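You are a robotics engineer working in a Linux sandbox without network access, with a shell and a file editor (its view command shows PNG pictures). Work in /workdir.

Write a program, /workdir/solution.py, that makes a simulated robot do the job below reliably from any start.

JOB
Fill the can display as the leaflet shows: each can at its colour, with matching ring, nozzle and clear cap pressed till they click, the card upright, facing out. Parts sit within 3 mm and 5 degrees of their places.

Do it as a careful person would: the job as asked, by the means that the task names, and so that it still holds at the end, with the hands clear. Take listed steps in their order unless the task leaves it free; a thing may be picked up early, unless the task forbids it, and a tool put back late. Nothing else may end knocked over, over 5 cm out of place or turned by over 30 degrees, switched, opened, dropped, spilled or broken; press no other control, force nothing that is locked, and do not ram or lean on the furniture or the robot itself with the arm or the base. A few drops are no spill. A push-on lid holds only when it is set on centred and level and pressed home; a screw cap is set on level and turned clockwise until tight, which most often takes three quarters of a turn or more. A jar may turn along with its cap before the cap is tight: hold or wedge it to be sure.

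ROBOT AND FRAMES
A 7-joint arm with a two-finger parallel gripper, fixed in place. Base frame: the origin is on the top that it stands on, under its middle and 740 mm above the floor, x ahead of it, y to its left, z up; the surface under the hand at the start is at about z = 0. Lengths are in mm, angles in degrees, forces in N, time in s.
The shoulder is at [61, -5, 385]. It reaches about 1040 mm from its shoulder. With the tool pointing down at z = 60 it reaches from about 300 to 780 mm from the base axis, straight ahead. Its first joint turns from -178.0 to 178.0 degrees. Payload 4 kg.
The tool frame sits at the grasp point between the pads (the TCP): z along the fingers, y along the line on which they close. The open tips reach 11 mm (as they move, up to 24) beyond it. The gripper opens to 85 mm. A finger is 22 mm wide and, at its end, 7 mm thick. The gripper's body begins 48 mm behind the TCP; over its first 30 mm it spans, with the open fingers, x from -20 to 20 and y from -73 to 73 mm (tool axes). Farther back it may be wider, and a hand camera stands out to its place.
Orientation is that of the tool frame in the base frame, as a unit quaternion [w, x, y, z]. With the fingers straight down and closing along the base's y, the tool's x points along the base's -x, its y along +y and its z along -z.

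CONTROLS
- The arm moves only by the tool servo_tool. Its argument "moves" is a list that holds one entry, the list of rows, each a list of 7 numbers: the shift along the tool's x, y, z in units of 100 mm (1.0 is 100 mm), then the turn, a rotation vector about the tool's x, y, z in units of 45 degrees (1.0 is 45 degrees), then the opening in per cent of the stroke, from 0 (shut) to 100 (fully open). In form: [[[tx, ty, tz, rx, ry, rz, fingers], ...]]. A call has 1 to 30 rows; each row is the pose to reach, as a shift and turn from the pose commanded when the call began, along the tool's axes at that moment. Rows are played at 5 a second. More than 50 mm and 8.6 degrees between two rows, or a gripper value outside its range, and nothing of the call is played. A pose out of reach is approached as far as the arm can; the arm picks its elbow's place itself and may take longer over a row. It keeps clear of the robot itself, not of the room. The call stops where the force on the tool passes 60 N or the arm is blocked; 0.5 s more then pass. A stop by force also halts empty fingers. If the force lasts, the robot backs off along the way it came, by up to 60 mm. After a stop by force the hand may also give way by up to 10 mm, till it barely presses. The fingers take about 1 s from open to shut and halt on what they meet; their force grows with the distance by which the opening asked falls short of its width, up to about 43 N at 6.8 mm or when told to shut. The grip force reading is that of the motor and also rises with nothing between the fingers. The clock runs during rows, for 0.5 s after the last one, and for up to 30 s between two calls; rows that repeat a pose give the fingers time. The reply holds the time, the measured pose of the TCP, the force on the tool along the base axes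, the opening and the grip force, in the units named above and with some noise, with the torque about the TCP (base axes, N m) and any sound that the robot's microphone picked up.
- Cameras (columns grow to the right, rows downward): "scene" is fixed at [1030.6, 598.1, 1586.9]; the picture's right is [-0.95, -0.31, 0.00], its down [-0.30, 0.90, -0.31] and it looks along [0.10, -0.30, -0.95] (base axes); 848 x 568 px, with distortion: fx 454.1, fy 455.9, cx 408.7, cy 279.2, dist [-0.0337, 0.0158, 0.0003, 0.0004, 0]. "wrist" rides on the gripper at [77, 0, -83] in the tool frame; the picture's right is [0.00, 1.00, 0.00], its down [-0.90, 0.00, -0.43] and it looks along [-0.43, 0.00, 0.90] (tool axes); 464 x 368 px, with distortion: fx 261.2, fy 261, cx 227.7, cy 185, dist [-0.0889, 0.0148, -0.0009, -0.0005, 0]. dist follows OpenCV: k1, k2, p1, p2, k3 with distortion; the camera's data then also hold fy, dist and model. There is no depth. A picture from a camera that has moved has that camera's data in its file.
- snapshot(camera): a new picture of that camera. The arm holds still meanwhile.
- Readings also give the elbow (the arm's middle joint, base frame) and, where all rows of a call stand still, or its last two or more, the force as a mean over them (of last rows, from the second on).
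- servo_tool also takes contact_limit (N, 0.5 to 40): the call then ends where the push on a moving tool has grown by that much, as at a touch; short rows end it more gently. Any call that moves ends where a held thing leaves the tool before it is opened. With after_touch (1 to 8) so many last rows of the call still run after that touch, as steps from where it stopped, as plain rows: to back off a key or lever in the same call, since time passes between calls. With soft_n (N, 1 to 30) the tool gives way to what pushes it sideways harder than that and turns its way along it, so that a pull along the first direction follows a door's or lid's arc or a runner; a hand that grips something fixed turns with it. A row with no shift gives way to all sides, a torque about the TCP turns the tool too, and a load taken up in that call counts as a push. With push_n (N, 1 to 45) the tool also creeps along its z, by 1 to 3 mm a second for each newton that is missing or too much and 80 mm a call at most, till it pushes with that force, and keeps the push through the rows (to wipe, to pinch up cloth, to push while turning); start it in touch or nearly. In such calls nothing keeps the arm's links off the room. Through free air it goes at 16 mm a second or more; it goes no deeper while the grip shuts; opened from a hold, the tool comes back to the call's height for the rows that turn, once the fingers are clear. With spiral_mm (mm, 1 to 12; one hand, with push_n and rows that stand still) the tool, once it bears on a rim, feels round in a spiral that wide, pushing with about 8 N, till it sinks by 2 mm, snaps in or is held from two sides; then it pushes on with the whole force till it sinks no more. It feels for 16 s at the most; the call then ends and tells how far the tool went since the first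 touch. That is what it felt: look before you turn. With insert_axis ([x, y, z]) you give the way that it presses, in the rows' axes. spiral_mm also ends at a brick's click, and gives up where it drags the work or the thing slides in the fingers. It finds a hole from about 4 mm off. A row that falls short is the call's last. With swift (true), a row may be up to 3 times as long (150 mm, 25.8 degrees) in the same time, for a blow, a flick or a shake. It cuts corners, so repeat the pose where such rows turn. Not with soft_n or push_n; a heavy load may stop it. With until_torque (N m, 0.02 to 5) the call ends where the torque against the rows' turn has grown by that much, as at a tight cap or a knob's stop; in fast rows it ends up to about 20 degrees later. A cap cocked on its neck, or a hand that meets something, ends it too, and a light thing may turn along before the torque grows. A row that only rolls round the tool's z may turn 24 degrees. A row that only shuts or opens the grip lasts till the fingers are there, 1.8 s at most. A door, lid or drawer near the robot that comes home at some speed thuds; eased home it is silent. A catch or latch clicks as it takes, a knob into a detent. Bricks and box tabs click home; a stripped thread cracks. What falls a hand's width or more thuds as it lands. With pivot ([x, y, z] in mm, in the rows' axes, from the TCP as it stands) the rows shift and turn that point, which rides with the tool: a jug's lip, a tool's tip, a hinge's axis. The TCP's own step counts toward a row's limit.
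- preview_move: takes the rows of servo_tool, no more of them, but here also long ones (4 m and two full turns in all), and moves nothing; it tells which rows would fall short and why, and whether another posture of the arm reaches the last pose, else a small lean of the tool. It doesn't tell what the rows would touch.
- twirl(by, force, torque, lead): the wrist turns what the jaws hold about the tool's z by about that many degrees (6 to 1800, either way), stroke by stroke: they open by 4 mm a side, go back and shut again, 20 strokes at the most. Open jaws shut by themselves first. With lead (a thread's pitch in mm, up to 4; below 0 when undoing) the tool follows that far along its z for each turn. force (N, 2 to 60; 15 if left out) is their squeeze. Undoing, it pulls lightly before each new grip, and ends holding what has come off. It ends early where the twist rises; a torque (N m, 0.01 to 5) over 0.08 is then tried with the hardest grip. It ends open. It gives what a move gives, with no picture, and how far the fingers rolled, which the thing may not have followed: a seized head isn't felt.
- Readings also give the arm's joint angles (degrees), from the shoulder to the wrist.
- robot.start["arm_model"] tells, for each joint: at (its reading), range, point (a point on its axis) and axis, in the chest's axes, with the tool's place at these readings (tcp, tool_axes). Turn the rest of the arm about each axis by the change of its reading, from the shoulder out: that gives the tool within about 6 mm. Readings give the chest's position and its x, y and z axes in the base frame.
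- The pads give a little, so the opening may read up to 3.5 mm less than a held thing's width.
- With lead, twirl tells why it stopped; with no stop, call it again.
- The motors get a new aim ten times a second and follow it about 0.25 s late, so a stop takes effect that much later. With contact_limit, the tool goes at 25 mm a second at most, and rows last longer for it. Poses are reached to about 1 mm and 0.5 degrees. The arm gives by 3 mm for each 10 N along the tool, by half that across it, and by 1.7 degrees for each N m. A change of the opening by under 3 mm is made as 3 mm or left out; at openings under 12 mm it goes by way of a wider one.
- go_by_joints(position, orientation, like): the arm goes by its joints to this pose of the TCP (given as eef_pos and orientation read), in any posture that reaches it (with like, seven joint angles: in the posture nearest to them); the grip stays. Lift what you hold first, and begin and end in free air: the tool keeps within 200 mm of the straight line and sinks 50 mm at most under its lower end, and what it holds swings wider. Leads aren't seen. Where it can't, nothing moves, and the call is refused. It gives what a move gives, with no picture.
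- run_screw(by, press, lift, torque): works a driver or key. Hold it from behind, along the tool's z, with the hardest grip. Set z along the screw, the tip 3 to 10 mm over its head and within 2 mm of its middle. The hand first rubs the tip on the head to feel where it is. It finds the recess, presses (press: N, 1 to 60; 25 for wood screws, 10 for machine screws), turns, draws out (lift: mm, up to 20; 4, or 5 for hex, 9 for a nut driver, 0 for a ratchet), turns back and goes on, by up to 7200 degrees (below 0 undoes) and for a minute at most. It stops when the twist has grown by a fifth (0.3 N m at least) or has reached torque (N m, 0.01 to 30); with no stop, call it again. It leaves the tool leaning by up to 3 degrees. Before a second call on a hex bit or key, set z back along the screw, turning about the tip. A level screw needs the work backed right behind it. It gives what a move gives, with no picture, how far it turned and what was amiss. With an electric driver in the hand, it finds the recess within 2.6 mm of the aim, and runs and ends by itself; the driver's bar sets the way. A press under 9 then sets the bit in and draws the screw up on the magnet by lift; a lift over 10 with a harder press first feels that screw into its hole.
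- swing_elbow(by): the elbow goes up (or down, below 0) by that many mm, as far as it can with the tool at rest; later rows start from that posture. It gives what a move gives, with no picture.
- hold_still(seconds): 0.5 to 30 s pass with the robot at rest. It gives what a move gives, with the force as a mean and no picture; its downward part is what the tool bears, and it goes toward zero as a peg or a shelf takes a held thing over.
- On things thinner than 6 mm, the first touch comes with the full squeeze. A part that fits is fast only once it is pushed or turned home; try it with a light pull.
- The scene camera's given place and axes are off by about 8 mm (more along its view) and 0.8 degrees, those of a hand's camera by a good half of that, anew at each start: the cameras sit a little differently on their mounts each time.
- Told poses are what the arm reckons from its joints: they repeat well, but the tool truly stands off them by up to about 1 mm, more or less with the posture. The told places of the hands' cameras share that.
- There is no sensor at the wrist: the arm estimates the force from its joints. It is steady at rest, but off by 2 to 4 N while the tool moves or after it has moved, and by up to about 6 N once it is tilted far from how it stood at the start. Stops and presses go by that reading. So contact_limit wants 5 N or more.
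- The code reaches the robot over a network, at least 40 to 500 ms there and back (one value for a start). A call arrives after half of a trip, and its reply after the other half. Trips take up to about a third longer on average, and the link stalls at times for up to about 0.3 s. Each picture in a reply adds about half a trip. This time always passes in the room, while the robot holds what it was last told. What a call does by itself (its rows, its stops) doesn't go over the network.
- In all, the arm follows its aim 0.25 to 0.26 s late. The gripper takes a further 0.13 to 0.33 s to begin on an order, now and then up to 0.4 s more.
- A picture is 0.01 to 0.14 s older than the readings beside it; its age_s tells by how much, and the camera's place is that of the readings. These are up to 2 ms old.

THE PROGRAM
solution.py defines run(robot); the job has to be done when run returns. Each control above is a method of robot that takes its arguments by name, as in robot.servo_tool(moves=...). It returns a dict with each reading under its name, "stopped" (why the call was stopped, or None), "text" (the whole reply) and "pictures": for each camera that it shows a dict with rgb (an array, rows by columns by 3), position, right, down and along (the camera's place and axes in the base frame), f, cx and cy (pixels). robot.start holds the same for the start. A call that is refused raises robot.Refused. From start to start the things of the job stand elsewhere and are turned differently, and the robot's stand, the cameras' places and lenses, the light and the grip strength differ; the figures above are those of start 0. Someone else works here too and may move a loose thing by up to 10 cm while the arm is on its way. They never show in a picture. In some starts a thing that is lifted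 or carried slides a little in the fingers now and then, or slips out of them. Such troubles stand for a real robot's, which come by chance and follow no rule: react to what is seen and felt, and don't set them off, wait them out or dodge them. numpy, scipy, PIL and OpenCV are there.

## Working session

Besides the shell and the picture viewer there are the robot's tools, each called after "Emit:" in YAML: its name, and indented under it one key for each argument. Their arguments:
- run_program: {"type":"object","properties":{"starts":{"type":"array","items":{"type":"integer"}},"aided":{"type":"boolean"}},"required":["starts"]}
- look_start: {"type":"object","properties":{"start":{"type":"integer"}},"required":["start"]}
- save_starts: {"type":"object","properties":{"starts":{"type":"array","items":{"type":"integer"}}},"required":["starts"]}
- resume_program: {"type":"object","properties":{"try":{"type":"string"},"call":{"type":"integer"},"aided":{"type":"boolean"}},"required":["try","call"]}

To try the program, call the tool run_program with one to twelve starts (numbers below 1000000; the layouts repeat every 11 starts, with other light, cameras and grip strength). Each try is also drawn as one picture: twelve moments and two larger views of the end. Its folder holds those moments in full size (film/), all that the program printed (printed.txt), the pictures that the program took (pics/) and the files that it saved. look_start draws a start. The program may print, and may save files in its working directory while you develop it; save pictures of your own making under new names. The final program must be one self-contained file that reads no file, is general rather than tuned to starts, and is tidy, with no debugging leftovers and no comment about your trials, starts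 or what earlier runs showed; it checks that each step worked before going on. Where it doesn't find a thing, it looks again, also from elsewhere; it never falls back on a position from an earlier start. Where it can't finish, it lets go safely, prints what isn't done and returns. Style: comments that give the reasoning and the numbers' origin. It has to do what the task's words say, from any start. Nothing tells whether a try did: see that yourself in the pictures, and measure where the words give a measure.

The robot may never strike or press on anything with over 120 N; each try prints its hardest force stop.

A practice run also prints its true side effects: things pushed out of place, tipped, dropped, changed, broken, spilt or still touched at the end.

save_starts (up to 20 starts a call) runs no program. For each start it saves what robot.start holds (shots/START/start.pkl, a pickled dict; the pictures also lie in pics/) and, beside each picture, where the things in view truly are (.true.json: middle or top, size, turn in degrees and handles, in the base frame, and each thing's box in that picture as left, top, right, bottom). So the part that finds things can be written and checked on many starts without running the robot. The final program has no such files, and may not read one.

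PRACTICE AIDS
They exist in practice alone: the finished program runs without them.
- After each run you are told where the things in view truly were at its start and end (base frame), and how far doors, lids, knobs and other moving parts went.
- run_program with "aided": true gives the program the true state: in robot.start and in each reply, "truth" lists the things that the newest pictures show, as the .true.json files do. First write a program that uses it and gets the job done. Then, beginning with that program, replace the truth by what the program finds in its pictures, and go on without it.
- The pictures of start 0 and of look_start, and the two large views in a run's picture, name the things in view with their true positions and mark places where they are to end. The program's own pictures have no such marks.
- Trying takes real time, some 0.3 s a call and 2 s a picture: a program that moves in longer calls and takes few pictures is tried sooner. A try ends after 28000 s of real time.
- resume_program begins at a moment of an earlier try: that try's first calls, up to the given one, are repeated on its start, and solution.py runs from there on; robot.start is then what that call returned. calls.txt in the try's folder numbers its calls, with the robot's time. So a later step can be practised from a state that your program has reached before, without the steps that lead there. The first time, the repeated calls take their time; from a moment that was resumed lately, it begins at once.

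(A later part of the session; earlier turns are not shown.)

```bash
cd /workdir/my; cat src/a_*.py src/b_*.py
```

```text
"""Fill the can display: cans, rings, nozzles, caps and last the card, in the leaflet's order.

Everything is found with the wrist camera, by laying the outlines of known shapes over its
pictures. Lengths are in mm, angles in degrees, forces in N; poses are 4x4 matrices in the base
frame, and most functions take whole stacks of them at once.
"""
import copy
import itertools

import cv2
import numpy as np
from numpy.linalg import inv, norm
from scipy.spatial.transform import Rotation

X, Y, Z = np.eye(3)
HEADINGS = np.arange(0, 360, 15)
RANDOM = np.random.default_rng(0)


class Trouble(Exception):
    """A step did not work out, but may be tried again; the message says which."""


class Halt(Exception):
    """It is not safe, or of no use, to go on."""


# ---------------------------------------------------------------------------------- geometry

def pose(place=(0, 0, 0), axes=np.eye(3)):
    place, axes = np.asarray(place, float), np.asarray(axes, float)
    T = np.zeros(np.broadcast_shapes(place.shape[:-1], axes.shape[:-2]) + (4, 4))
    T[..., :3, :3], T[..., :3, 3], T[..., 3, 3] = axes, place, 1
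    return T


def spin(vector):
    """The rotation matrix of a rotation vector."""
    vector = np.asarray(vector, float)
    axes = Rotation.from_rotvec(vector.reshape(-1, 3), degrees=True).as_matrix()
    return axes.reshape(vector.shape[:-1] + (3, 3))


def about(axis, angle):
    return spin(np.multiply.outer(angle, axis))


def turn_between(A, B):
    """The rotation vector from pose A to pose B, in A's axes."""
    return Rotation.from_matrix(A[:3, :3].T @ B[:3, :3]).as_rotvec(degrees=True)


def downward(heading, lean=0):
    """Tool axes with the fingers down and the camera looking towards the heading. The lean
    swings the fingers that way too, about the line on which they close."""
    return about(Z, heading) @ about(-Y, lean) @ np.diag([-1., 1, -1])


def apply(T, points):
    return points @ np.swapaxes(T[..., :3, :3], -1, -2) + T[..., None, :3, 3]


def shifted(T, by):
    return pose(T[..., :3, 3] + by, T[..., :3, :3])


def angle_from_up(direction):
    return np.degrees(np.arccos(np.clip(direction[..., 2], -1, 1)))


def heading_of(T):
    """The direction of a pose's x axis, seen from above."""
    return np.degrees(np.arctan2(T[1, 0], T[0, 0]))


def grid(*values):
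    """All combinations of the given values, as one flat array for each of them."""
    return [a.ravel() for a in np.meshgrid(*values, indexing='ij')]


def climb(score, spread, x, rounds, tries):
    """Maximise a score of stacked vectors by the cross-entropy method: try a random cloud round x,
    move to its best sixth and take that sixth's shape for the next cloud."""
    shape = np.diag(spread)
    for _ in range(rounds):
        steps = RANDOM.standard_normal((tries, len(x))) @ shape
        steps[0] = 0
        best = steps[np.argsort(-score(x + steps))[:tries // 6]]
        x = x + best.mean(0)
        shape = np.linalg.qr(np.vstack([best * .85 / len(best) ** .5, shape * .4]), mode='r')
    return x


# ------------------------------------------------------------------------------------ things
# All sizes were measured in close pictures, to about 0.3 mm. An outline is a list of
# (points, cue): a line that runs anticlockwise round a region as the eye sees it, and the cue
# (see View.edges) by which that region stands out. Eyes are given in the thing's own frame.

COLOURS = ('red', 'yellow', 'green', 'blue')
POCKET_X = dict(zip(COLOURS, (-108, -36, 36, 108)))
SLIDE = np.array([1, 1, 0, 0, 0, .3])       # how a thing may be off that stands flat: x, y and yaw


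def rectangle(x, y, length, width, z, steps):
    corners = np.array([[-1, -1], [1, -1], [1, 1], [-1, 1], [-1, -1]]) * [length, width] / 2
    sides = [np.linspace(*corners[i:i + 2], steps[i % 2], endpoint=False) for i in range(4)]
    line = np.vstack(sides + [corners[:1]]) + [x, y]
    return np.c_[line, np.full(len(line), z)]


def cylindrical(radius, angle, z):
    return np.stack(np.broadcast_arrays(radius * np.cos(angle), radius * np.sin(angle), z), -1)


def arc(eyes, radius, z, half=180, steps=16):
    """That part of a circle round the axis which lies within half degrees of the eye's side."""
    angles = np.radians(half * np.linspace(-1, 1, steps + 1))
    return cylindrical(radius, np.arctan2(eyes[:, 1:2], eyes[:, :1]) + angles, z)


def sleeve(eyes, r0, z0, r1, z1, ends=True):
    """The outline of a cone's wall from z0 to z1, with or without its end faces."""
    height = eyes[:, 2:]
    off_axis = np.hypot(eyes[:, :1], eyes[:, 1:2]) + 1e-9
    half = np.arccos(np.clip((r0 + (r1 - r0) * (height - z0) / (z1 - z0)) / off_axis, -1, 1))
    # An end face that is in view is bounded by its far arc, a hidden one by its near arc.
    low = 2 * half - 2 * np.pi * (ends & (height < z0))
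    high = 2 * np.pi * (ends & (height > z1)) - 2 * half
    along, up = np.arange(12) / 12, np.arange(3) / 3
    angle = np.hstack([low * along - half, half + 0 * up, high * along + half, 0 * up - half, -half])
    level = np.r_[0 * along, up, 1 + 0 * along, 1 - up, 0]
    return cylindrical(r0 + (r1 - r0) * level, np.arctan2(eyes[:, 1:2], eyes[:, :1]) + angle,
                       z0 + (z1 - z0) * level)


class Thing:
    """A rigid box or cylinder. Its frame T lies in the middle of its underside, z up through it."""
    round = seated = False
    # The least Scene.presence that counts. Real things give 0.6 to 1 and bare places 0.2; the plainer a
    # thing's outline, the more it gets from the edges of other things.
    evident = .4

    def __init__(self, name, T=None, size=None, colour=None):
        self.name, self.T, self.colour, self.last_seen = name, T, colour, None
        self.size = np.array(size or self.size, float)
        self.width, self.height = self.size[1:]

    @property
    def centre(self):
        return self.T[:3, 3] + self.T[:3, 2] * self.height / 2

    @property
    def top(self):
        return apply(self.T, self.skin())[:, 2].max()

    def marks(self, eyes):
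        """Those lines of its outline that tell it from other things."""
        return [(line, cue) for line, cue in self.outline(eyes) if cue in TINTS]

    def shows_from(self, eye):
        return norm(eye - self.centre) < 400

    def leeway(self, reach):
        """How far a fit may take it along and about the base axes, from a start that is this near."""
        return reach * SLIDE

    def skin(self):
        """Points whose hull is the thing."""
        if self.round:
            angle, z = grid(np.radians(np.arange(0, 360, 22.5)), [0, self.height])
            return cylindrical(self.width / 2, angle, z)
        return np.stack(grid(np.linspace(-.5, .5, 7), np.linspace(-.5, .5, 3), [0, 1]), -1) * self.size

    def beyond(self, x, y, z):
        """How far points in its own frame lie outside each of its pairs of faces."""
        ends = abs(z - self.height / 2) - self.height / 2
        if self.round:
            return np.hypot(x, y) - self.width / 2, ends
        return abs(x) - self.size[0] / 2, abs(y) - self.width / 2, ends

    def distance(self, points, T=None):
        local = apply(inv(self.T if T is None else T), points)
        beyond = np.array(self.beyond(*np.moveaxis(local, -1, 0)))
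        return norm(np.maximum(beyond, 0), axis=0) + np.minimum(beyond.max(0), 0)


class Holder(Thing):
    size = (300, 105, 30)

    def outline(self, eyes):
        patches = [(rectangle(x, -21, 48, 18, 30.3, (4, 2)), colour) for colour, x in POCKET_X.items()]
        return patches + [(rectangle(0, 0, 300, 105, 30, (16, 6)), 'any')]


class Leaflet(Thing):
    """An A3 sheet that leans back by 30 degrees over a foot plate; T lies under its lower edge."""
    size = (422, 195, 268)
    SHEET = pose([0, 0, 7], about(X, 59.5))
    PRINT = apply(SHEET, np.stack(grid(np.linspace(-200, 200, 24), np.linspace(10, 290, 17), [0]), -1))

    def outline(self, eyes):
        return [(apply(self.SHEET, rectangle(0, 150.5, 421, 301, 0, (10, 7))), 'paper')]

    def skin(self):
        x, y = grid(np.linspace(-213, 213, 15), np.linspace(0, 1, 11))
        return np.vstack([apply(self.SHEET, np.c_[x, 304 * y, 0 * y]), np.c_[x, self.width * y, 0 * y]])

    def beyond(self, x, y, z):
        return abs(x) - 211, y - self.width, z - self.height, (z - 7) * .508 - y * .862


class Part(Thing):
    """A thing to be fitted.

    seat: its place in the holder's frame.   short: how far above that the hand is to bring it.
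    entry: how much higher still it meets its mate.   engaged: resting no higher than this, it is in.
    snaps: it needs a push.
    holds: heights for the grip, best first.   wall: the heights between which pads can bear on it.
    bearing: how much of that makes a firm grip.
    """
    round = snaps = True
    short = sunk = 0        # sunk: how much of it is hidden in the holder just now

    def __init__(self, kind, colour=None):
        super().__init__(f'{colour} {kind}' if colour else kind, colour=colour)
        self.pocket, self.along = colour, X         # along: its x axis when it was last seen
        # Where it was looked for in vain, where it seemed to have gone from, and hand poses that failed at it.
        self.missed_at, self.alarms, self.shunned = [], [], []
        self.pivot = 41 if kind == 'can' else self.height / 2       # the middle of what shows best

    @property
    def seat(self):
        return pose([POCKET_X[self.pocket], 18, self.seat_z])

    @property
    def toppled(self):
        return bool(self.T[2, 2] < .7)

    @property
    def lying(self):
        return bool(abs(self.T[2, 2]) < .7)

    @property
    def needs_standing(self):
        """Standing it up first shows which way up it is, and allows a grip that is firm enough for the push."""
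        return self.snaps and self.toppled

    @property
    def telling(self):
        """The line, if any, along which to look at it: which way up a lying part is shows only at its ends."""
        return self.T[:3, 2] * (self.snaps and self.lying)

    def leeway(self, reach):
        return [reach, reach, 2, 6, 6, 6]

    def paint(self, eyes):
        """Places on it whose colour tells it from the table and the boards, if it has any."""

    def wrong_way_up(self, view, eye):
        """A vote, for parts whose outline is much the same either way up."""
        return 0

    def balls(self):
        """The part as balls (x, y, z, radius), for carrying it past other things."""
        radius = self.width / 2 if self.round else 8
        x, z = grid([0] if self.round else np.linspace(-48, 48, 5),
                    np.linspace(radius * .7, self.height - radius * .7, 4))
        return np.c_[x, 0 * x, z, np.full(len(x), radius * 1.15)]


class Can(Part):
    size = (45, 45, 125)
    seat_z, entry, engaged, snaps = 8, 22, 10, False
    holds, wall, bearing = (84, 60, 35), (2, 100), 28

    def outline(self, eyes):
        lowest = max(self.sunk, 3)
        shoulder = sleeve(eyes, 22.5, 79, 22.5, 101)[:, 12:]
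        return [(sleeve(eyes, 22.5, lowest, 22.5, 79, ends=False), self.colour),    # the label
                (arc(eyes, 22.5, 96.5, 60, 6), 'bright'),                           # over its black band
                (shoulder, 'any'), (shoulder[:, 3:-3], 'white'),
                (arc(eyes, 10.7, 117.8, steps=12), 'any')]                          # the valve cup

    def shows_from(self, eye):
        """Seen at a glancing angle, the label only mirrors the table."""
        x, y, z = apply(inv(self.T), eye[None])[0]
        return super().shows_from(eye) and np.hypot(x, y) - 22.5 > .25 * abs(z - 50)

    def paint(self, eyes):
        return np.hstack([arc(eyes, 22.5, z, 50, 4) for z in (28, 40, 52, 64, 74)])

    def skin(self):
        body = super().skin()
        return np.vstack([body * [1, 1, 104 / 125], body * [.5, .5, 1]])

    def beyond(self, x, y, z):
        # The last face cuts the corner off between the shoulder and the valve.
        return (*super().beyond(x, y, z), (np.hypot(x, y) - 22.5) * .8 + (z - 104) * .6)


class Ring(Part):
    size, evident = (39, 39, 12), .5
    seat_z, entry, engaged = 112.5, 21, 7
    holds, wall, bearing = (6,), (0, 11), 9

    def outline(self, eyes):
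        above = eyes[:, 2:] > 6
        # Of the bore's far end, an arc shows through its near end: the shorter, the more slanting the view.
        slant = np.hypot(eyes[:, :1], eyes[:, 1:2]) / (abs(eyes[:, 2:] - 6) + 1e-9)
        half = np.degrees(np.arccos(np.minimum(slant * 12 / 23, 1))) * np.where(above, -.8, .8)
        return [(sleeve(eyes, 19.2, 0, 18.3, 11.2), self.colour),
                (arc(eyes, 11.5, 12. * above), 'any'),
                (arc(-eyes, 12.4, 12. * ~above, half, 4), self.colour),
                (arc(eyes, 19.2 - above, 11.4 * above, 60, 6), 'any')]

    def paint(self, eyes):
        """The top may be blown out by the light; the wall shows only from the side."""
        top, wall = arc(eyes, 15, 12. * (eyes[:, 2:] > 6), steps=8), arc(eyes, 18.7, 5, 60, 8)
        return np.hstack([top, wall]) if norm(eyes[0, :2]) > .5 * abs(eyes[0, 2]) else top


class Nozzle(Part):
    size, evident = (14.8, 14.8, 16), .55
    seat_z, entry, engaged = 126, 7.5, 12
    holds, wall, bearing = (9,), (0, 15.5), 12

    def outline(self, eyes):
        body, end = sleeve(eyes, 7.4, 0, 7.4, 15.3), 16. * (eyes[:, 2:] > 8)
        return [(body, 'white'), (body, 'any'), (arc(eyes, 6.7, end, 80, 6), 'any')]

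    def marks(self, eyes):
        # Of a standing one only the top is sure to catch the light.
        return super().marks(eyes) if self.lying else [(arc(eyes, 6.7, 16 * (not self.toppled)), 'white')]

    def leeway(self, reach):
        return [reach, reach, 2, 0, 0, 6]           # too small to tell a tilt by, or to rest tilted

    def shading(self):
        """Places on it, their normals and how bright they should be: the more so the more they face up."""
        angle, z = grid(np.radians(HEADINGS), [4, 12])
        points = np.vstack([cylindrical(7.4, angle, z), cylindrical(4.5, angle, 16 * (z > 8))])
        normals = np.vstack([cylindrical(1, angle, 0), cylindrical(0, angle, np.sign(z - 8))]) @ self.T[:3, :3].T
        return apply(self.T, points), normals, .65 + .35 * normals[:, 2]

    def wrong_way_up(self, view, eye):
        """The light varies by under 0.05 of its mean over the plain top, and by 0.1 to 0.4 over the
        underside, where the bore is."""
        facing = (eye[2] - 8) / norm(eye - 8 * Z)
        end = cylindrical(*grid([0, 1.5, 3, 4.2], np.radians(HEADINGS[::3])), 16 * (facing > 0))
        light = view.tints(apply(self.T, end))[2]
        return facing ** 3 * np.clip(light.std() / light.mean() - .08, -.06, .06)


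class Cap(Part):
    size, evident = (46.4, 46.4, 39), .6
    seat_z, entry, engaged = 108.5, 34, 11
    holds, wall, bearing = (28, 20), (0, 37), 22

    def outline(self, eyes):
        return [(sleeve(eyes, 23.1, 0, 23.1, 37.5), 'clear'),
                (arc(eyes, 21.8, 39. * (eyes[:, 2:] > 20), 70, 6), 'any')]


class Card(Part):
    """Its printed, purple face looks along its -y; the back and the edges are white."""
    size, evident, round = (110, 4, 65), .75, False
    # The hand does not fit any deeper between the caps, so the card slides the last bit down its slot.
    seat_z, short, entry, engaged, snaps = 8, 12, 10, -2, False
    holds, wall, bearing = (59, 45), (0, 65), 26

    @property
    def seat(self):
        return pose([0, -40, self.seat_z])

    @property
    def telling(self):
        return self.T[:3, 1] * (not self.lying)

    def leeway(self, reach):
        return [2 * reach, 2 * reach, 2, 3, 3, 5]

    def corners(self, eyes):
        """Round its silhouette: the corners are low on faces in view, and at the top on hidden ones."""
        left, right, face = np.where([eyes[:, 0] > -55, eyes[:, 0] < 55, abs(eyes[:, 1]) < 2], 65., self.sunk)
        top = np.full(len(eyes), 65.)
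        z = np.stack([top, top, right, right, face, face, left, left, top], 1)
        x, y = np.array([[-1, 1, 1, 1, 1, -1, -1, -1, -1], [-1, -1, -1, 1, 1, 1, 1, -1, -1]]) * [[55], [2.1]]
        return np.stack(np.broadcast_arrays(x, y, z), -1)

    def outline(self, eyes):
        side = np.sign(eyes[:, None, 1:2])
        if self.lying:
            return [(rectangle(0, 32.5, 110, 65, 2, (6, 4))[:, [0, 2, 1]] * (side * Y + X + Z), 'any')]
        corners = self.corners(eyes) * (side * Y + X + Z)
        top = rectangle(0, 0, 110, 4.4, 65, (8, 1)) * (side * (X + Y) + Z)
        sides = [np.linspace(corners[:, i], corners[:, i + 1], steps, endpoint=False, axis=1)
                 for i, steps in enumerate((6, 4, 1, 4, 6, 4, 1, 4))]
        # The upper edge is brighter than all behind it, but not always than the face in front of it.
        return [(top[:, :9], 'edge'), (top[:, 8:], 'any'), (np.hstack(sides + [corners[:, -1:]]), 'any')]

    marks = outline

    def paint(self, eyes):
        if abs(eyes[0, 1]) > .25 * norm(eyes[0]):
            return np.stack(grid(np.linspace(-45, 45, 7), [0], [28, 42, 56]), -1)[None]

    def ends(self, eyes):
        """The short edges: seen edge-on, they alone tell where it is along its length. An end face in
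        shade shows only by its upper edge, one in the light only by its lower edge."""
        lower = [self.corners(eyes)[:, i:i + 2] for i in (2, 6)]
        return [(line, 'edge') for line in lower + [line * [1, 1, 0] + 65 * Z for line in lower]]
```

```bash
cd /workdir/my; cat src/d_*.py
```

```text
# ------------------------------------------------------------------------------------ vision

# Weights on red, green and blue by which each tint rises into a thing, scaled so that a good edge
# gives about 0.5. A clear cap only makes what lies behind it a little bluer.
TINTS = {'red': (1, -.7, -.3), 'yellow': (.6, .6, -1.2), 'green': (-.9, 1.5, -.6),
         'blue': (-.6, -.4, 1), 'clear': (0, -4, 4), 'white': (0, -1.5, 1.5), 'paper': (1.5, -1.5, 0),
         'edge': (-.8, .8, 0)}
BLURS = np.array([.8, 1.4, 2.5, 4.5])


def sample(image, pixels):
    flat = np.clip(pixels, -9, 999).astype(np.float32).reshape(-1, pixels.shape[-2], 2)
    values = cv2.remap(image, flat, None, cv2.INTER_LINEAR, borderMode=cv2.BORDER_REPLICATE)
    return values.reshape(pixels.shape[:-1] + image.shape[2:])


class Camera:
    """What is learnt about the wrist camera: its true pose in its told one, and how the table's
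    green comes out in it, as log(red / green) and log(blue / green)."""

    def __init__(self):
        self.offset = np.eye(4)
        self.table_tint = None

    def learn_tint(self, views):
        """The table's green is the commonest tint near a known offset from that of the grey fingers, which
        share the picture's colour cast. The light on them trades red for blue, but hardly changes the sum."""
        rgb = np.array([view.soft(BLURS[2]) * view.level + 8 for view in views])
        tints, light = np.log(rgb[..., ::2] / rgb[..., 1:2]), (rgb.mean(-1) > 50) & (rgb.max(-1) < 240)
        free = views[0].unhidden()
        grey = np.median(tints[:, cv2.dilate(free, np.ones((21, 21))) == 0], (0, 1))
        counts, edges, _ = np.histogram2d(*(tints[light & (free > 0)] - grey).T, np.linspace(-.4, .4, 161))
        red, blue = grid(*[(edges[1:] + edges[:-1]) / 2] * 2)
        likely = peak(red + blue, -.165, .035) * peak(red - blue, -.05, .12)
        best = (cv2.GaussianBlur(counts, (0, 0), 3).ravel() * likely).argmax()
        self.table_tint = grey + [red[best], blue[best]]


class View:
    """One picture of the wrist camera."""

    def __init__(self, camera, picture, opening):
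        self.camera, self.opening, self.rgb = camera, opening, picture['rgb']
        axes = Rotation.from_matrix(np.array([picture[k] for k in ('right', 'down', 'along')]).T)
        self.told = pose(picture['position'], axes.as_matrix())
        self.tool = self.told @ inv(CAMERA)
        self.focal = np.array([picture['f'], picture.get('fy', picture['f'])])
        self.middle = np.array([picture['cx'], picture['cy']])
        self.distortion = picture.get('dist', (0,) * 5)
        self.level = float(np.median(self.rgb[:len(self.rgb) * 5 // 8])) + 1
        self.blurred, self.held = {}, []

    @property
    def T(self):
        return self.told @ self.camera.offset

    def project(self, points):
        """Pixels of points that are given in the camera's frame."""
        depth = np.maximum(points[..., 2], 1)
        x, y = points[..., 0] / depth, points[..., 1] / depth
        k1, k2, p1, p2, k3 = self.distortion
        r2 = np.minimum(x * x + y * y, 3)
        k = 1 + r2 * (k1 + r2 * (k2 + r2 * k3)) + 2 * (p1 * y + p2 * x)
        return np.stack([x * k + p2 * r2, y * k + p1 * r2], -1) * self.focal + self.middle

    def pixels(self, points):
        return self.project(apply(inv(self.T), points))

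    def shows(self, place, within):
        return norm(place - self.T[:3, 3]) < within and bool(sample(self.unhidden(), self.pixels(place[None]))[0])

    def between_pads(self, thing):
        """The camera looks in between the pads, so they hide nothing that lies there."""
        return abs((inv(self.tool) @ [*thing.centre, 1])[1]) + thing.width / 2 < self.opening / 2 + 4

    def soft(self, blur):
        """The picture blurred, and scaled so that the median of its part above the fingers is 1."""
        if blur not in self.blurred:
            self.blurred[blur] = cv2.GaussianBlur(np.float32(self.rgb / self.level), (0, 0), blur)
        return self.blurred[blur]

    def blur_for(self, thing, mm):
        pixels = mm * self.focal[0] / norm(thing.centre - self.T[:3, 3])
        return BLURS[abs(BLURS - pixels).argmin()]

    def unhidden(self, things=(), hand=True):
        """1 for the pixels that neither the hand nor any of these things covers, else 0."""
        mask = np.zeros(self.rgb.shape[:2], np.uint8)
        mask[4:-4, 4:-4] = 1
        balls = hand_balls(self.opening)
        centres = apply(inv(self.T) @ self.tool, balls[:, :3])
        for centre, pixel, radius in zip(centres, self.project(centres), balls[:, 3]):
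            if hand and radius < 10 and centre[2] > 20:
                size = (radius + 1.5) * self.focal[0] / centre[2] + 2
                cv2.circle(mask, pixel.round().astype(int), int(size), 0, -1)
        for thing in things:
            points = apply(inv(self.T) @ thing.T, thing.skin())
            points = points[points[:, 2] > 10]
            if len(points) > 2:
                hull = cv2.convexHull(self.project(points).clip(-3000, 3000).round().astype(np.int32))
                cv2.fillConvexPoly(mask, hull, 0)
                cv2.polylines(mask, [hull], True, 0, 4)
        return mask

    def edges(self, cue, inner, outer, blur):
        """How strongly the cue rises from the outer to the inner pixels. Tints are compared
        cross-wise, not as ratios: shadows then count for nothing, and yet the measure is linear in
        the mix of two colours, so that it peaks right on a blurred edge."""
        a, b = sample(self.soft(blur), inner), sample(self.soft(blur), outer)
        light_a, light_b = a.mean(-1), b.mean(-1)
        light = light_a - light_b
        tint = a * light_b[..., None] - b * light_a[..., None]
        if cue == 'bright':
            return light
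        if cue == 'any':
            return np.sqrt(2 * (tint * tint).sum(-1) + light * light / 4)
        return tint @ np.float32(TINTS[cue]) + light * .4 * (cue in ('white', 'paper', 'edge'))

    def trace(self, outline, poses, blur, mask, steady=False):
        """For the pieces of an outline at poses in the camera's frame: the strength of their cue, their
        lengths in pixels and whether they show. When steady, the first pose settles the last two
        for all, so that no pose gains by creeping out of cover or towards the camera."""
        eyes = -(poses[:, None, :3, 3] @ poses[:, :3, :3])[:, 0]
        for line, cue in outline(eyes):
            pixels = np.float32(self.project(apply(poses, line)))
            step, middle = np.diff(pixels, axis=1), (pixels[:, 1:] + pixels[:, :-1]) / 2
            length = np.hypot(step[..., 0], step[..., 1]) + 1e-6
            inward = step[..., ::-1] * np.float32([blur, -blur]) / length[..., None]
            rows = slice(1 if steady else None)
            yield (self.edges(cue, middle + inward, middle - inward, blur),
                   np.minimum(length[rows], 25), sample(mask, middle[rows]))

    def match(self, *how):
        """How well the outline lies on edges. Through asinh, a miss costs its square near an edge
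        whatever the contrast, and a piece that finds no edge costs a bounded amount."""
        return sum((np.arcsinh(strength / .08) * length * shows).sum(1)
                   for strength, length, shows in self.trace(*how))

    def shading_miss(self, points, normals, expected):
        """By what share of their brightest, in the mean, the places in view are lit otherwise than expected."""
        sight = self.T[:3, 3] - points[0]
        facing, light = np.maximum(normals @ sight / norm(sight) - .25, 0), self.tints(points)[2]
        misses = light / light[facing > 0].max() - expected / expected[facing > 0].max()
        return np.average(misses ** 2, weights=facing) ** .5

    def tints(self, points):
        """At these places: log(red / green) and log(blue / green) less the table's, and the light."""
        rgb = (sample(self.soft(BLURS[0]), self.pixels(points)) * self.level + 8) / 255
        return (np.log(rgb[..., 0] / rgb[..., 1]) - self.camera.table_tint[0],
                np.log(rgb[..., 2] / rgb[..., 1]) - self.camera.table_tint[1], rgb.mean(-1))


def peak(value, middle, width):
    return np.exp(-.5 * ((value - middle) / width) ** 2)


def likeness(kind, red, blue, light):
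    """How much charts of View.tints look like a kind of surface, from 0 to about 1. The middles and
    widths are those of the tints of each surface, in light and in shade."""
    def over_surroundings(chart, scale):
        # A median keeps the boards' edges, so they don't stand out as a blur would make them.
        levels = np.uint8(np.clip(chart * scale + 128, 0, 255))
        return (np.float32(levels) - cv2.medianBlur(levels, 31)) / scale

    if kind in COLOURS:
        hue = np.degrees(np.arctan2(blue - .04, red - .1))
        middle, width, grey = {'red': (-3, 25, .25), 'yellow': (-80, 18, .33), 'green': (-130, 25, .22),
                               'blue': (120, 35, .13)}[kind]
        strong = np.clip((np.hypot(blue - .04, red - .1) - grey) / .2, 0, 1)
        return strong * peak((hue - middle + 180) % 360, 180, width)
    if kind == 'table':
        return peak(red, 0, .045) * peak(blue, 0, .06) * (light > .2) * (light < .88)
    if kind == 'wood':
        return peak(red, .27, .11) * peak(blue, -.23, .09)
    if kind == 'bare':
        return likeness('table', red, blue, light) + likeness('wood', red, blue, light)
    if kind == 'other':
        return 1 - likeness('bare', red, blue, light)
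    if kind == 'white':
        return np.clip(over_surroundings(np.log(light) + blue, 100) / .4, 0, 1) * peak(blue, .04, .15)
    return np.clip(over_surroundings(blue, 300) / .05, -.5, 1)


def chart_points(z, middle=(430, 50), half=(660, 930), step=3):
    """A level grid of places. By default it spans all that the arm can reach."""
    x, y = np.meshgrid(*(np.arange(m - h, m + h, step) for m, h in zip(middle, half)), indexing='ij')
    return np.stack([x, y, np.full(x.shape, float(z))], -1)


def chart(views, kind, points, hidden_by=(), confirmed=False):
    """The likeness of places to a kind of surface, as a mean over the views that show them. Only
    what really lies at the grid's height falls on the same place in all views. To be confirmed,
    it must do so without its best view, which rules out glints."""
    values, weights = np.zeros((2, len(views)) + points.shape[:2], np.float32)
    for i, view in enumerate(views):
        shows = sample(view.unhidden(hidden_by), view.pixels(points))
        if shows.any():
            values[i] = shows * likeness(kind, *view.tints(points))
            weights[i] = shows * (500 / norm(points - view.T[:3, 3], axis=-1)) ** 2
    if confirmed:
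        np.put_along_axis(weights, (values + (weights > 0)).argmax(0)[None], 0, 0)
    return (values * weights).sum(0) / (weights.sum(0) + .15)


def streaks(values, length):
    """How well a thin line of this many cells, in any direction, lies on a chart at each place."""
    x, y = np.meshgrid(*[np.arange(length) - length // 2] * 2)
    lines = [np.float32(peak(x * np.sin(a) - y * np.cos(a), 0, .8) * (np.hypot(x, y) < length / 2))
             for a in np.radians(np.arange(0, 180, 5))]
    means = np.array([cv2.filter2D(values, -1, line / line.sum()) for line in lines])
    return means.max(0) - means.mean(0)


def summits(values, points, blur, floor, count):
    """The places of the highest local maxima of a chart."""
    values = cv2.GaussianBlur(values, (0, 0), blur / (points[1, 0, 0] - points[0, 0, 0]))
    found = (values == cv2.dilate(values, np.ones((7, 7)))) & (values > floor)
    return points[found][np.argsort(-values[found])[:count]]


def on_surface(places, yaws):
    return pose(places, about(Z, yaws))
```

```bash
cd /workdir/my; cat src/e_*.py
```

```text
# ------------------------------------------------------------------------------ what is where

BOARD_HEIGHT = 8


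def turned_over(T, part):
    return T @ pose(2 * part.pivot * Z, about(Y, 180))


class Scene:
    """The things of the job and their surroundings. A thing whose T is None is lost, or in the hand."""

    def __init__(self):
        self.camera = Camera()
        self.table, self.boards, self.fixtures = None, [], list(ROBOT)
        self.leaflet, self.holder, self.card = Leaflet('leaflet'), Holder('holder'), Card('card')
        self.parts = [Can('can', c) for c in COLOURS] + [Ring('ring', c) for c in COLOURS]
        self.parts += [Nozzle('nozzle') for _ in COLOURS] + [Cap('cap') for _ in COLOURS] + [self.card]

    def known(self, but=()):
        return [t for t in (self.leaflet, self.holder, *self.parts) if t.T is not None and t not in but]

    def obstacles(self, but=()):
        return self.known(but) + self.fixtures

    def stack(self, pocket):
        return [p for p in self.parts if p.seated and p.pocket == pocket]

    def display(self):
        return [self.holder] + [p for p in self.parts if p.seated]

    def home(self, part):
        """Where a part belongs: in the holder, or on its can as that really stands in its pocket."""
        T = self.holder.T @ part.seat
        for can in self.stack(part.pocket)[:1]:
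            T[:2, 3] = can.T[:2, 3]
        return T

    def inside_table(self, places):
        return (self.table.size[:2] / 2 - abs((places - self.table.centre) @ self.table.T[:3, :2])).min(-1)

    def inside_room(self, places):
        """How far places are from the furniture. A poster stand overhangs the table's left end by up to
        30 mm and a wire rack stands 130 mm off its right end; in front is an aisle, behind it a narrow one."""
        axes = self.table.T[:3, :2] * np.sign(self.table.T[[1, 0], [0, 1]])
        left, ahead = np.moveaxis((places - self.table.centre) @ axes, -1, 0)
        length, width = self.table.size[:2] / 2
        return np.min([length - 30 - left, length + 90 + left, width + 400 - ahead, width + 200 + ahead], 0)

    def floor(self, places):
        """The height of the table or board under places."""
        height = np.zeros(places.shape[:-1])
        for board in self.boards:
            height[board.distance(places * [1, 1, 0] + 4 * Z) < 0] = BOARD_HEIGHT
        return height

    # -- laying outlines over pictures

    def masks(self, thing, views):
        """For each view, the pixels in which nothing hides the thing. All views look down, so only what
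        is higher than the thing, or about as high and nearer, can do that, and only near the line of sight."""
        others, masks = [(t, t.top) for t in self.known([thing])], []
        centre, top = thing.centre, thing.top
        for view in views:
            eye = view.T[:3, 3]
            cover = [t for t, height in others
                     if height > (centre[2] if norm((t.centre - eye)[:2]) < norm((centre - eye)[:2]) - 20 else top + 2)
                     and t.distance(np.linspace(centre, eye, 30)).min() < norm(thing.size) / 2 + 25]
            cover += [held for held in view.held if held is not thing]
            masks.append(view.unhidden(cover, not view.between_pads(thing)))
        return masks

    def scorer(self, things, views):
        """A function that scores poses of the first thing, the others riding with it, at a blur in mm."""
        looks = [(view, thing, mask, inv(things[0].T) @ thing.T)
                 for thing in things for view, mask in zip(views, self.masks(thing, views))
                 if sample(mask, view.pixels(apply(thing.T, thing.skin() * 1.2))).any()]

        def score(poses, mm):
            return sum((view.match(thing.outline, inv(view.T) @ poses @ relative, view.blur_for(thing, mm), mask, mm < 2)
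                        for view, thing, mask, relative in looks), np.zeros(len(poses)))
        return score

    def fit(self, things, views, spread, axes=np.eye(3), doubt=None):
        """Move things, as one body, to where the views show them, and return the score. Spread tells how
        far they may be off along and about the axes; doubt, where given, what is likely."""
        start, middle, score = things[0].T, things[0].centre, self.scorer(things, views)
        spread = np.array(spread, float) + 1e-6
        doubt = 2 * spread if doubt is None else np.array(doubt, float) + 1e-6

        def poses(x):
            return pose(middle + x[..., :3] @ axes.T, spin(x[..., 3:] @ axes.T)) @ shifted(start, -middle)

        def cost(x):
            # One standard deviation costs as much as a quarter of a pixel's miss on a small part.
            return (3 * np.log1p((x / doubt) ** 2) + 300 * np.maximum(abs(x) / spread - 5, 0)).sum(1)

        x, reach = np.zeros(6), spread[:3].max()
        for share in (1, .4, .15, .05):
            x = climb(lambda x: score(poses(x), reach * share) - cost(x),
                      spread * share, x, 5, 24 * (spread > 1e-3).sum())
            if reach * share < .5:
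                break
        move = poses(x) @ inv(start)
        for thing in things:
            thing.T = move @ thing.T
        return score(things[0].T[None], 1.5)[0]

    def presence(self, thing, views, outline=None):
        """The share of a thing's visible outline that has an edge of the right kind, and how much of
        the outline is visible, in whole outlines."""
        found = visible = shares = 0
        for view, mask in zip(views, self.masks(thing, views)):
            pieces = view.trace(outline or thing.marks, (inv(view.T) @ thing.T)[None], BLURS[1], mask)
            strength, length, shows = (np.hstack(p) for p in zip(*pieces))
            # Edges are weaker in the shade, by the square of the light.
            light = sample(view.soft(BLURS[2]), view.pixels(apply(thing.T, thing.skin()))).mean().clip(.7, 1)
            found += (np.clip(strength / .1 / light ** 2, -1, 1) * length * shows).sum()
            visible += (length * shows).sum()
            shares += (length * shows).sum() / length.sum()
        return found / max(visible, 1), shares

    def painted(self, part, views):
        """From 0 to 1, how well a part's own colour shows on it, so that a ring and some wood can't pass for a
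        can, nor a board's corner for the card. Print and glare take up much of a label, so its best view counts."""
        shares = []
        for view, mask in zip(views, self.masks(part, views)):
            points = part.paint(apply(inv(part.T), view.T[None, :3, 3]))
            if points is not None:
                points = apply(part.T, points[0])
                shows = sample(mask, view.pixels(points)) > 0
                if shows.mean() > .4:
                    tints = np.array(view.tints(points))[:, shows]
                    shares.append((likeness(part.colour or 'other', *tints) - likeness('bare', *tints)).mean())
        shares = np.clip(np.array(shares or [1]) / .4, 0, 1)
        return shares.max() if part.colour else shares.mean()

    def gone(self, thing, views):
        """Whether the last of the views that has a clear sight of a thing's place shows it empty."""
        for view in views[::-1]:
            present, visible = self.presence(thing, [view])
            if visible > .6 and thing.shows_from(view.T[:3, 3]):
                return present < thing.evident / 2
        return False

    def best_start(self, thing, views, starts, mm, count=1):
        thing.T = starts[len(starts) // 2]
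        masks = [view.unhidden(self.known([thing])) for view in views]
        scores = sum(view.match(thing.outline, inv(view.T) @ starts, view.blur_for(thing, mm), mask)
                     for view, mask in zip(views, masks))
        return starts[np.argsort(-scores)[:count]]

    def choose(self, thing, views, starts, reach):
        """Fit the thing from each start and keep the best."""
        results = []
        for thing.T in starts:
            score = self.fit([thing], views, thing.leeway(reach))
            # In doubt, standing is the likelier. A nozzle's outline is much the same any way up.
            doubt = .03 * (thing.T[2, 2] < .7)
            if isinstance(thing, Nozzle):
                doubt += np.mean([view.shading_miss(*thing.shading()) for view in views])
            results.append((score - abs(score) * doubt, thing.T))
        score, thing.T = max(results, key=lambda result: result[0])
        return score

    # -- the surroundings

    def bare_table(self, views):
        """The places, as x and y, that show the table's green."""
        self.camera.learn_tint(views)
        points = chart_points(0, step=6)
        green = cv2.blur(chart(views, 'table', points), (3, 3))
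        _, labels, stats, _ = cv2.connectedComponentsWithStats(np.uint8(green > .25))
        large = np.isin(labels, 1 + np.flatnonzero(stats[1:, cv2.CC_STAT_AREA] > 400))
        if not large.any():
            raise Trouble('the table is not in view')
        return np.float32(points[large][:, :2])

    def find_table(self, views):
        """The smallest rectangle round the green, but for stray patches, with its x along its length."""
        points = self.bare_table(views)
        rough = cv2.minAreaRect(points)[2]
        frames = about(Z, rough + np.arange(-10, 10, .25))[:, :2, :2]
        low, high = np.quantile(points @ frames, [.01, .99], axis=1)
        best = (high - low).prod(1).argmin()
        middle, size = frames[best] @ (low + high)[best] / 2, (high - low)[best] * 1.02 + 6
        yaw = np.degrees(np.arctan2(*frames[best, ::-1, 0])) + 90 * (size[0] < size[1])
        self.table = Thing('table', on_surface([*middle, 0], yaw), (max(size), min(size), 0))

    def sheet_merit(self, poses, views, masks):
        """For poses of the leaflet, from 0 (anywhere else) to 2: how well the views agree on its print, plus
        the share of its outline that has an edge, less twice the share that shows table or wood instead.
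        No one of these would do, since the sheet is as dark as the table in shade and as pale as the floor."""
        points, prints, sums = apply(poses, Leaflet.PRINT), [], 0
        for view, mask in zip(views, masks):
            eyes = apply(inv(poses @ Leaflet.SHEET), view.T[None, :3, 3]) - 150 * Y
            in_front = eyes[..., 2] > .25 * norm(eyes, axis=-1)
            pixels, bare = view.pixels(points), likeness('bare', *view.tints(points))
            (edge, length, edge_shows), = view.trace(self.leaflet.outline, inv(view.T) @ poses, BLURS[2], mask)
            shows, length = sample(mask, pixels) * 1., length * edge_shows * in_front
            sums += np.array([[(bare * shows).sum(1), shows.sum(1)],
                              [(np.tanh(edge / .1) * length).sum(1), length.sum(1)]])
            fine, coarse = (sample(view.soft(blur), pixels).mean(-1) + .1 for blur in (BLURS[2], 8))
            prints.append((np.tanh(5 * np.log(fine / coarse)), shows * in_front))
        shared, total = 0, .05 * len(Leaflet.PRINT)         # a small overlap must not pass for agreement
        for (a, shows_a), (b, shows_b) in itertools.combinations(prints, 2):
            shared += (2 * a * b * shows_a * shows_b).sum(1)
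            total += ((a * a + b * b) * shows_a * shows_b).sum(1)
        bare, edged = sums[:, 0] / (sums[:, 1] + 100)
        return shared / total + edged - 2 * bare

    def find_leaflet(self, views):
        """Its lower edge is somewhere on the border of the bare table or boards, with table under its foot.
        Return the merit of the best place."""
        points, masks = chart_points(0, step=6), [view.unhidden(ROBOT) for view in views]
        bare = cv2.GaussianBlur(chart(views, 'bare', points), (0, 0), 2)
        back = -np.stack(np.gradient(bare), -1)
        border = (norm(back, axis=-1) > .04) & (abs(bare - .45) < .15)
        starts = on_surface(points[border], np.degrees(np.arctan2(-back[border, 0], back[border, 1])))
        feet = apply(starts, 90 * Y[None])[:, 0]
        starts = starts[(self.inside_table(feet) > 0) & (ROBOT[0].distance(feet + 80 * Z) > 60)]
        merits, results = self.sheet_merit(starts, views, masks), []
        for _ in range(6):
            start = starts[merits.argmax()]
            merits[norm(starts[:, :3, 3] - start[:3, 3], axis=1) < 40] = -np.inf
            x = climb(lambda x: self.sheet_merit(start @ on_surface(x * [1, 1, 0], x[:, 2]), views, masks),
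                      [25, 10, 6], np.zeros(3), 10, 60)
            results.append(start @ on_surface(x * [1, 1, 0], x[2]))
        merits = self.sheet_merit(np.array(results), views, masks)
        self.leaflet.T = results[merits.argmax()]
        self.report_merit(merits)
        return merits.max()

    def find_holder(self, views):
        """Any two of its coloured patches, at the right distance, give a guess."""
        holder, points, guesses = self.holder, chart_points(30), []
        riders = self.display()[1:]
        hidden_by = self.known([holder] + riders)
        patches = {c: summits(chart(views, c, points, hidden_by), points, 7, .1, 8) for c in COLOURS}
        for first, second in itertools.combinations(COLOURS, 2):
            for a, b in itertools.product(patches[first], patches[second]):
                if abs(norm(b - a) - (POCKET_X[second] - POCKET_X[first])) < 25:
                    guess = on_surface((a + b) / 2, np.degrees(np.arctan2(*(b - a)[1::-1])))
                    guesses.append(guess @ pose([-(POCKET_X[first] + POCKET_X[second]) / 2, 21, -30]))
        old = holder.T
        if guesses:
            self.choose(holder, views, self.best_start(holder, views, np.array(guesses), 6, 3), 6)
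        if not guesses or self.presence(holder, views)[0] < holder.evident:
            holder.T = old
            return False
        for part in riders:
            part.T = holder.T @ inv(old) @ part.T
        return True

    def calibrate(self, views):
        """Find the camera's true seat on the hand, as that with which all views agree on the holder."""
        holder, x = self.holder, np.zeros(9)
        start, masks = holder.T, self.masks(holder, views)
        doubt = np.array([4, 4, 4, .5, .5, .5])             # the stated error of the camera's mount

        def poses(x):
            return pose(x[..., :3], spin(x[..., 3:6])), start @ on_surface(x[..., 6:] * [1, 1, 0], x[..., 8])

        def score(x):
            offset, T = poses(x)
            return sum(view.match(holder.outline, inv(view.told @ offset) @ T, blur, mask, blur < 2)
                       for view, mask in zip(views, masks)) - 6 * ((x[:, :6] / doubt) ** 2).sum(1)

        for blur, share in zip(BLURS[[3, 2, 1, 0, 0]], (1, .6, .3, .12, .05)):
            x = climb(score, share * np.r_[doubt, 3, 3, 1], x, 10, 200)
        self.camera.offset, holder.T = poses(x)

    def find_boards(self, views):
        points = chart_points(BOARD_HEIGHT)
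        wood = (chart(views, 'wood', points, self.known()) > .3) & (self.inside_table(points) > -10)
        wood = cv2.morphologyEx(np.uint8(wood), cv2.MORPH_OPEN, np.ones((3, 3)))
        count, labels, stats, _ = cv2.connectedComponentsWithStats(wood)
        self.boards = []
        for label in 1 + np.flatnonzero(stats[1:, cv2.CC_STAT_AREA] > 1000):
            middle, size, yaw = cv2.minAreaRect(np.float32(points[labels == label][:, :2]))
            self.boards.append(Thing('board', on_surface([*middle, 0], yaw), (*np.add(size, 3), BOARD_HEIGHT)))

    # -- the loose parts

    def rests(self, part, place):
        """The poses in which a part may stand at a place, and those in which it may lie there."""
        foot = place * [1, 1, 0] + self.floor(place[None])[0] * Z
        standing = on_surface(foot, [0] if part.round else np.arange(0, 180, 10))
        lying = on_surface(foot + part.width / 2 * Z, HEADINGS[::2] if part.round else HEADINGS[:12])
        lying = lying @ pose(part.pivot * Y, about(X, 90))
        return [standing] if isinstance(part, Ring) else [standing, lying]

    def locate(self, part, views, place, within, guess=None):
        """Fit a part in whatever way it rests near a place, and return the score."""
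        shifts = np.stack(grid(*[np.linspace(-within, within, 7)] * 2, [0]), -1)
        starts = [self.best_start(part, views, shifted(rests[:, None], shifts).reshape(-1, 4, 4), within / 4)[0]
                  for rests in self.rests(part, place)]
        if isinstance(part, (Can, Cap)):
            starts.append(turned_over(starts[1], part))
        score = self.choose(part, views, starts + [guess] * (guess is not None), max(within / 4, 2))
        if part is self.card:
            self.face_card(views)
        return score

    def right_way_up(self, part, views):
        if sum(part.wrong_way_up(view, apply(inv(part.T), view.T[None, :3, 3])[0]) for view in views) > 0:
            part.T = turned_over(part.T, part)

    def settle(self, part, views):
        """A part that seems to stand or lie nearly flat does so exactly: fit it again that way."""
        tilt = angle_from_up(part.T[:3, 2])
        flat = 90 * round(tilt / 90)
        if abs(tilt - flat) > (6 if flat != 90 else 3):
            return
        axis = np.cross(Z, part.T[:3, 2] + 1e-9 * X)
        axes = about(axis / norm(axis), flat - tilt) @ part.T[:3, :3]
        lift = (part.width if flat == 90 else part.height) / 2
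        floors = np.array([0, BOARD_HEIGHT])
        misses = abs(part.centre[2] - lift - floors)
        best = (misses + 3 * (floors != self.floor(part.centre[None]))).argmin()
        if misses[best] < 5:
            part.T = pose([*part.centre[:2], floors[best] + lift], axes) @ pose(-part.height / 2 * Z)
            self.fit([part], views, [1.5, 1.5, 0, 0, 0, 2 * (flat == 90 or not part.round)])

    def face_card(self, views):
        """Of the four ways in which the card fills its outline, take the one that suits its print. The
        purple face has far less green than the white back, and a white headline across its upper part.
        Where neither shows, the card is taken to point as it did, and not to stand on its head."""
        card, masks = self.card, self.masks(self.card, views)
        bands = np.stack(grid([44, 48, 52, 21, 17, 13], [0], np.linspace(-40, 40, 17))[::-1], -1)

        def merit(T):
            votes = .015 * T[:3, 0] @ card.along + .04 * T[2, 2]
            for view, mask in zip(views, masks):
                eye = apply(inv(T), view.T[None, :3, 3])[0] - card.pivot * Z
                facing, (red, blue, light) = -eye[1] / norm(eye), view.tints(apply(T, bands))
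                purple = np.clip(np.quantile(red + blue, .8) - .35, -.15, .15)      # the slot may hide much of it
                headline = np.log(np.divide(*light.reshape(2, -1).mean(1))) * (facing > .3 and purple > 0)
                if abs(facing) > .15:
                    shows = sample(mask, view.pixels(apply(T, bands))).mean()
                    votes += (purple + headline * (shows > .9)) * shows * facing * 200 / norm(eye)
            return votes

        ways = card.T @ pose(axes=about(Z, [0, 180]))
        card.T = max([*ways, *turned_over(ways, card)], key=merit)

    def find(self, part, views):
        """Search the views for the holder, or for a part and its lost twins; tell whether it was found."""
        if part is self.holder:
            return self.find_holder(views)
        part.T, part.sunk = None, 0
        # The sign that gives each away, the height at which it lies, its size, and how near it is to the part.
        signs = {Can: [(part.colour, 35, 12, 24)], Ring: [(part.colour, 14, 12, 10)], Nozzle: [('white', 18, 4, 6)],
                 Cap: [('clear', 28, 12, 12)], Card: [('white', 71, 3, 15), ('other', 8, 20, 18)]}
        return len(views) > 1 and any(self.find_by(part, views, *sign) for sign in signs[type(part)])

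    def find_by(self, part, views, kind, z, blur, within):
        twins = [p for p in self.parts if p.name == part.name and p.T is None and p is not part]
        points, hidden_by, found = chart_points(z), self.known() + ROBOT, []
        values = chart(views, kind, points, hidden_by, True) * (self.inside_table(points) > 15)
        if part is self.card and kind == 'white':
            values = streaks(values, 37)
        masks = [view.unhidden(hidden_by) for view in views]
        for place in summits(values, points, blur, .08, 5 + 3 * len(twins)):
            showing = [view for view, mask in zip(views, masks) if sample(mask, view.pixels(place[None]))[0]]
            nearest = sorted(showing, key=lambda view: norm(view.T[:3, 3] - place))[:4]
            if len(nearest) > 1:
                score = self.locate(part, nearest, place, within)
                present, visible = self.presence(part, nearest)
                present *= self.painted(part, nearest)
                mirage = sum(norm(part.centre - missed) < 25 for missed in part.missed_at) > 1
                if present > part.evident and visible > 1.1 and self.inside_table(part.centre) > 20 and not mirage:
                    found.append((present ** 2 * score, part.T, nearest))
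                self.report_candidate(part, place, score, present, visible)
        part.T, waiting = None, [part] + twins
        for _, T, nearest in sorted(found, key=lambda f: -f[0]):
            centre = apply(T, part.height / 2 * Z[None])
            if waiting and all(t.distance(centre)[0] > part.width / 5 for t in self.known() + ROBOT):
                waiting[0].T = T
                self.settle(waiting.pop(0), nearest)
        return part.T is not None

    def find_parts(self, views):
        """Find all parts afresh, each kind before those that it could pass for: a can for a ring, a blue
        ring for a cap, the glare on a cap for a nozzle."""
        for part in self.parts:
            part.T = None
        for kinds in ((Can, Card), (Ring, Cap, Nozzle)):
            for part in {part.name: part for kind in kinds for part in self.parts if isinstance(part, kind)}.values():
                self.find(part, views)
            self.find_boards(views)

    def report_candidate(self, *a):
        pass

    def report_merit(self, *a):
        pass
```

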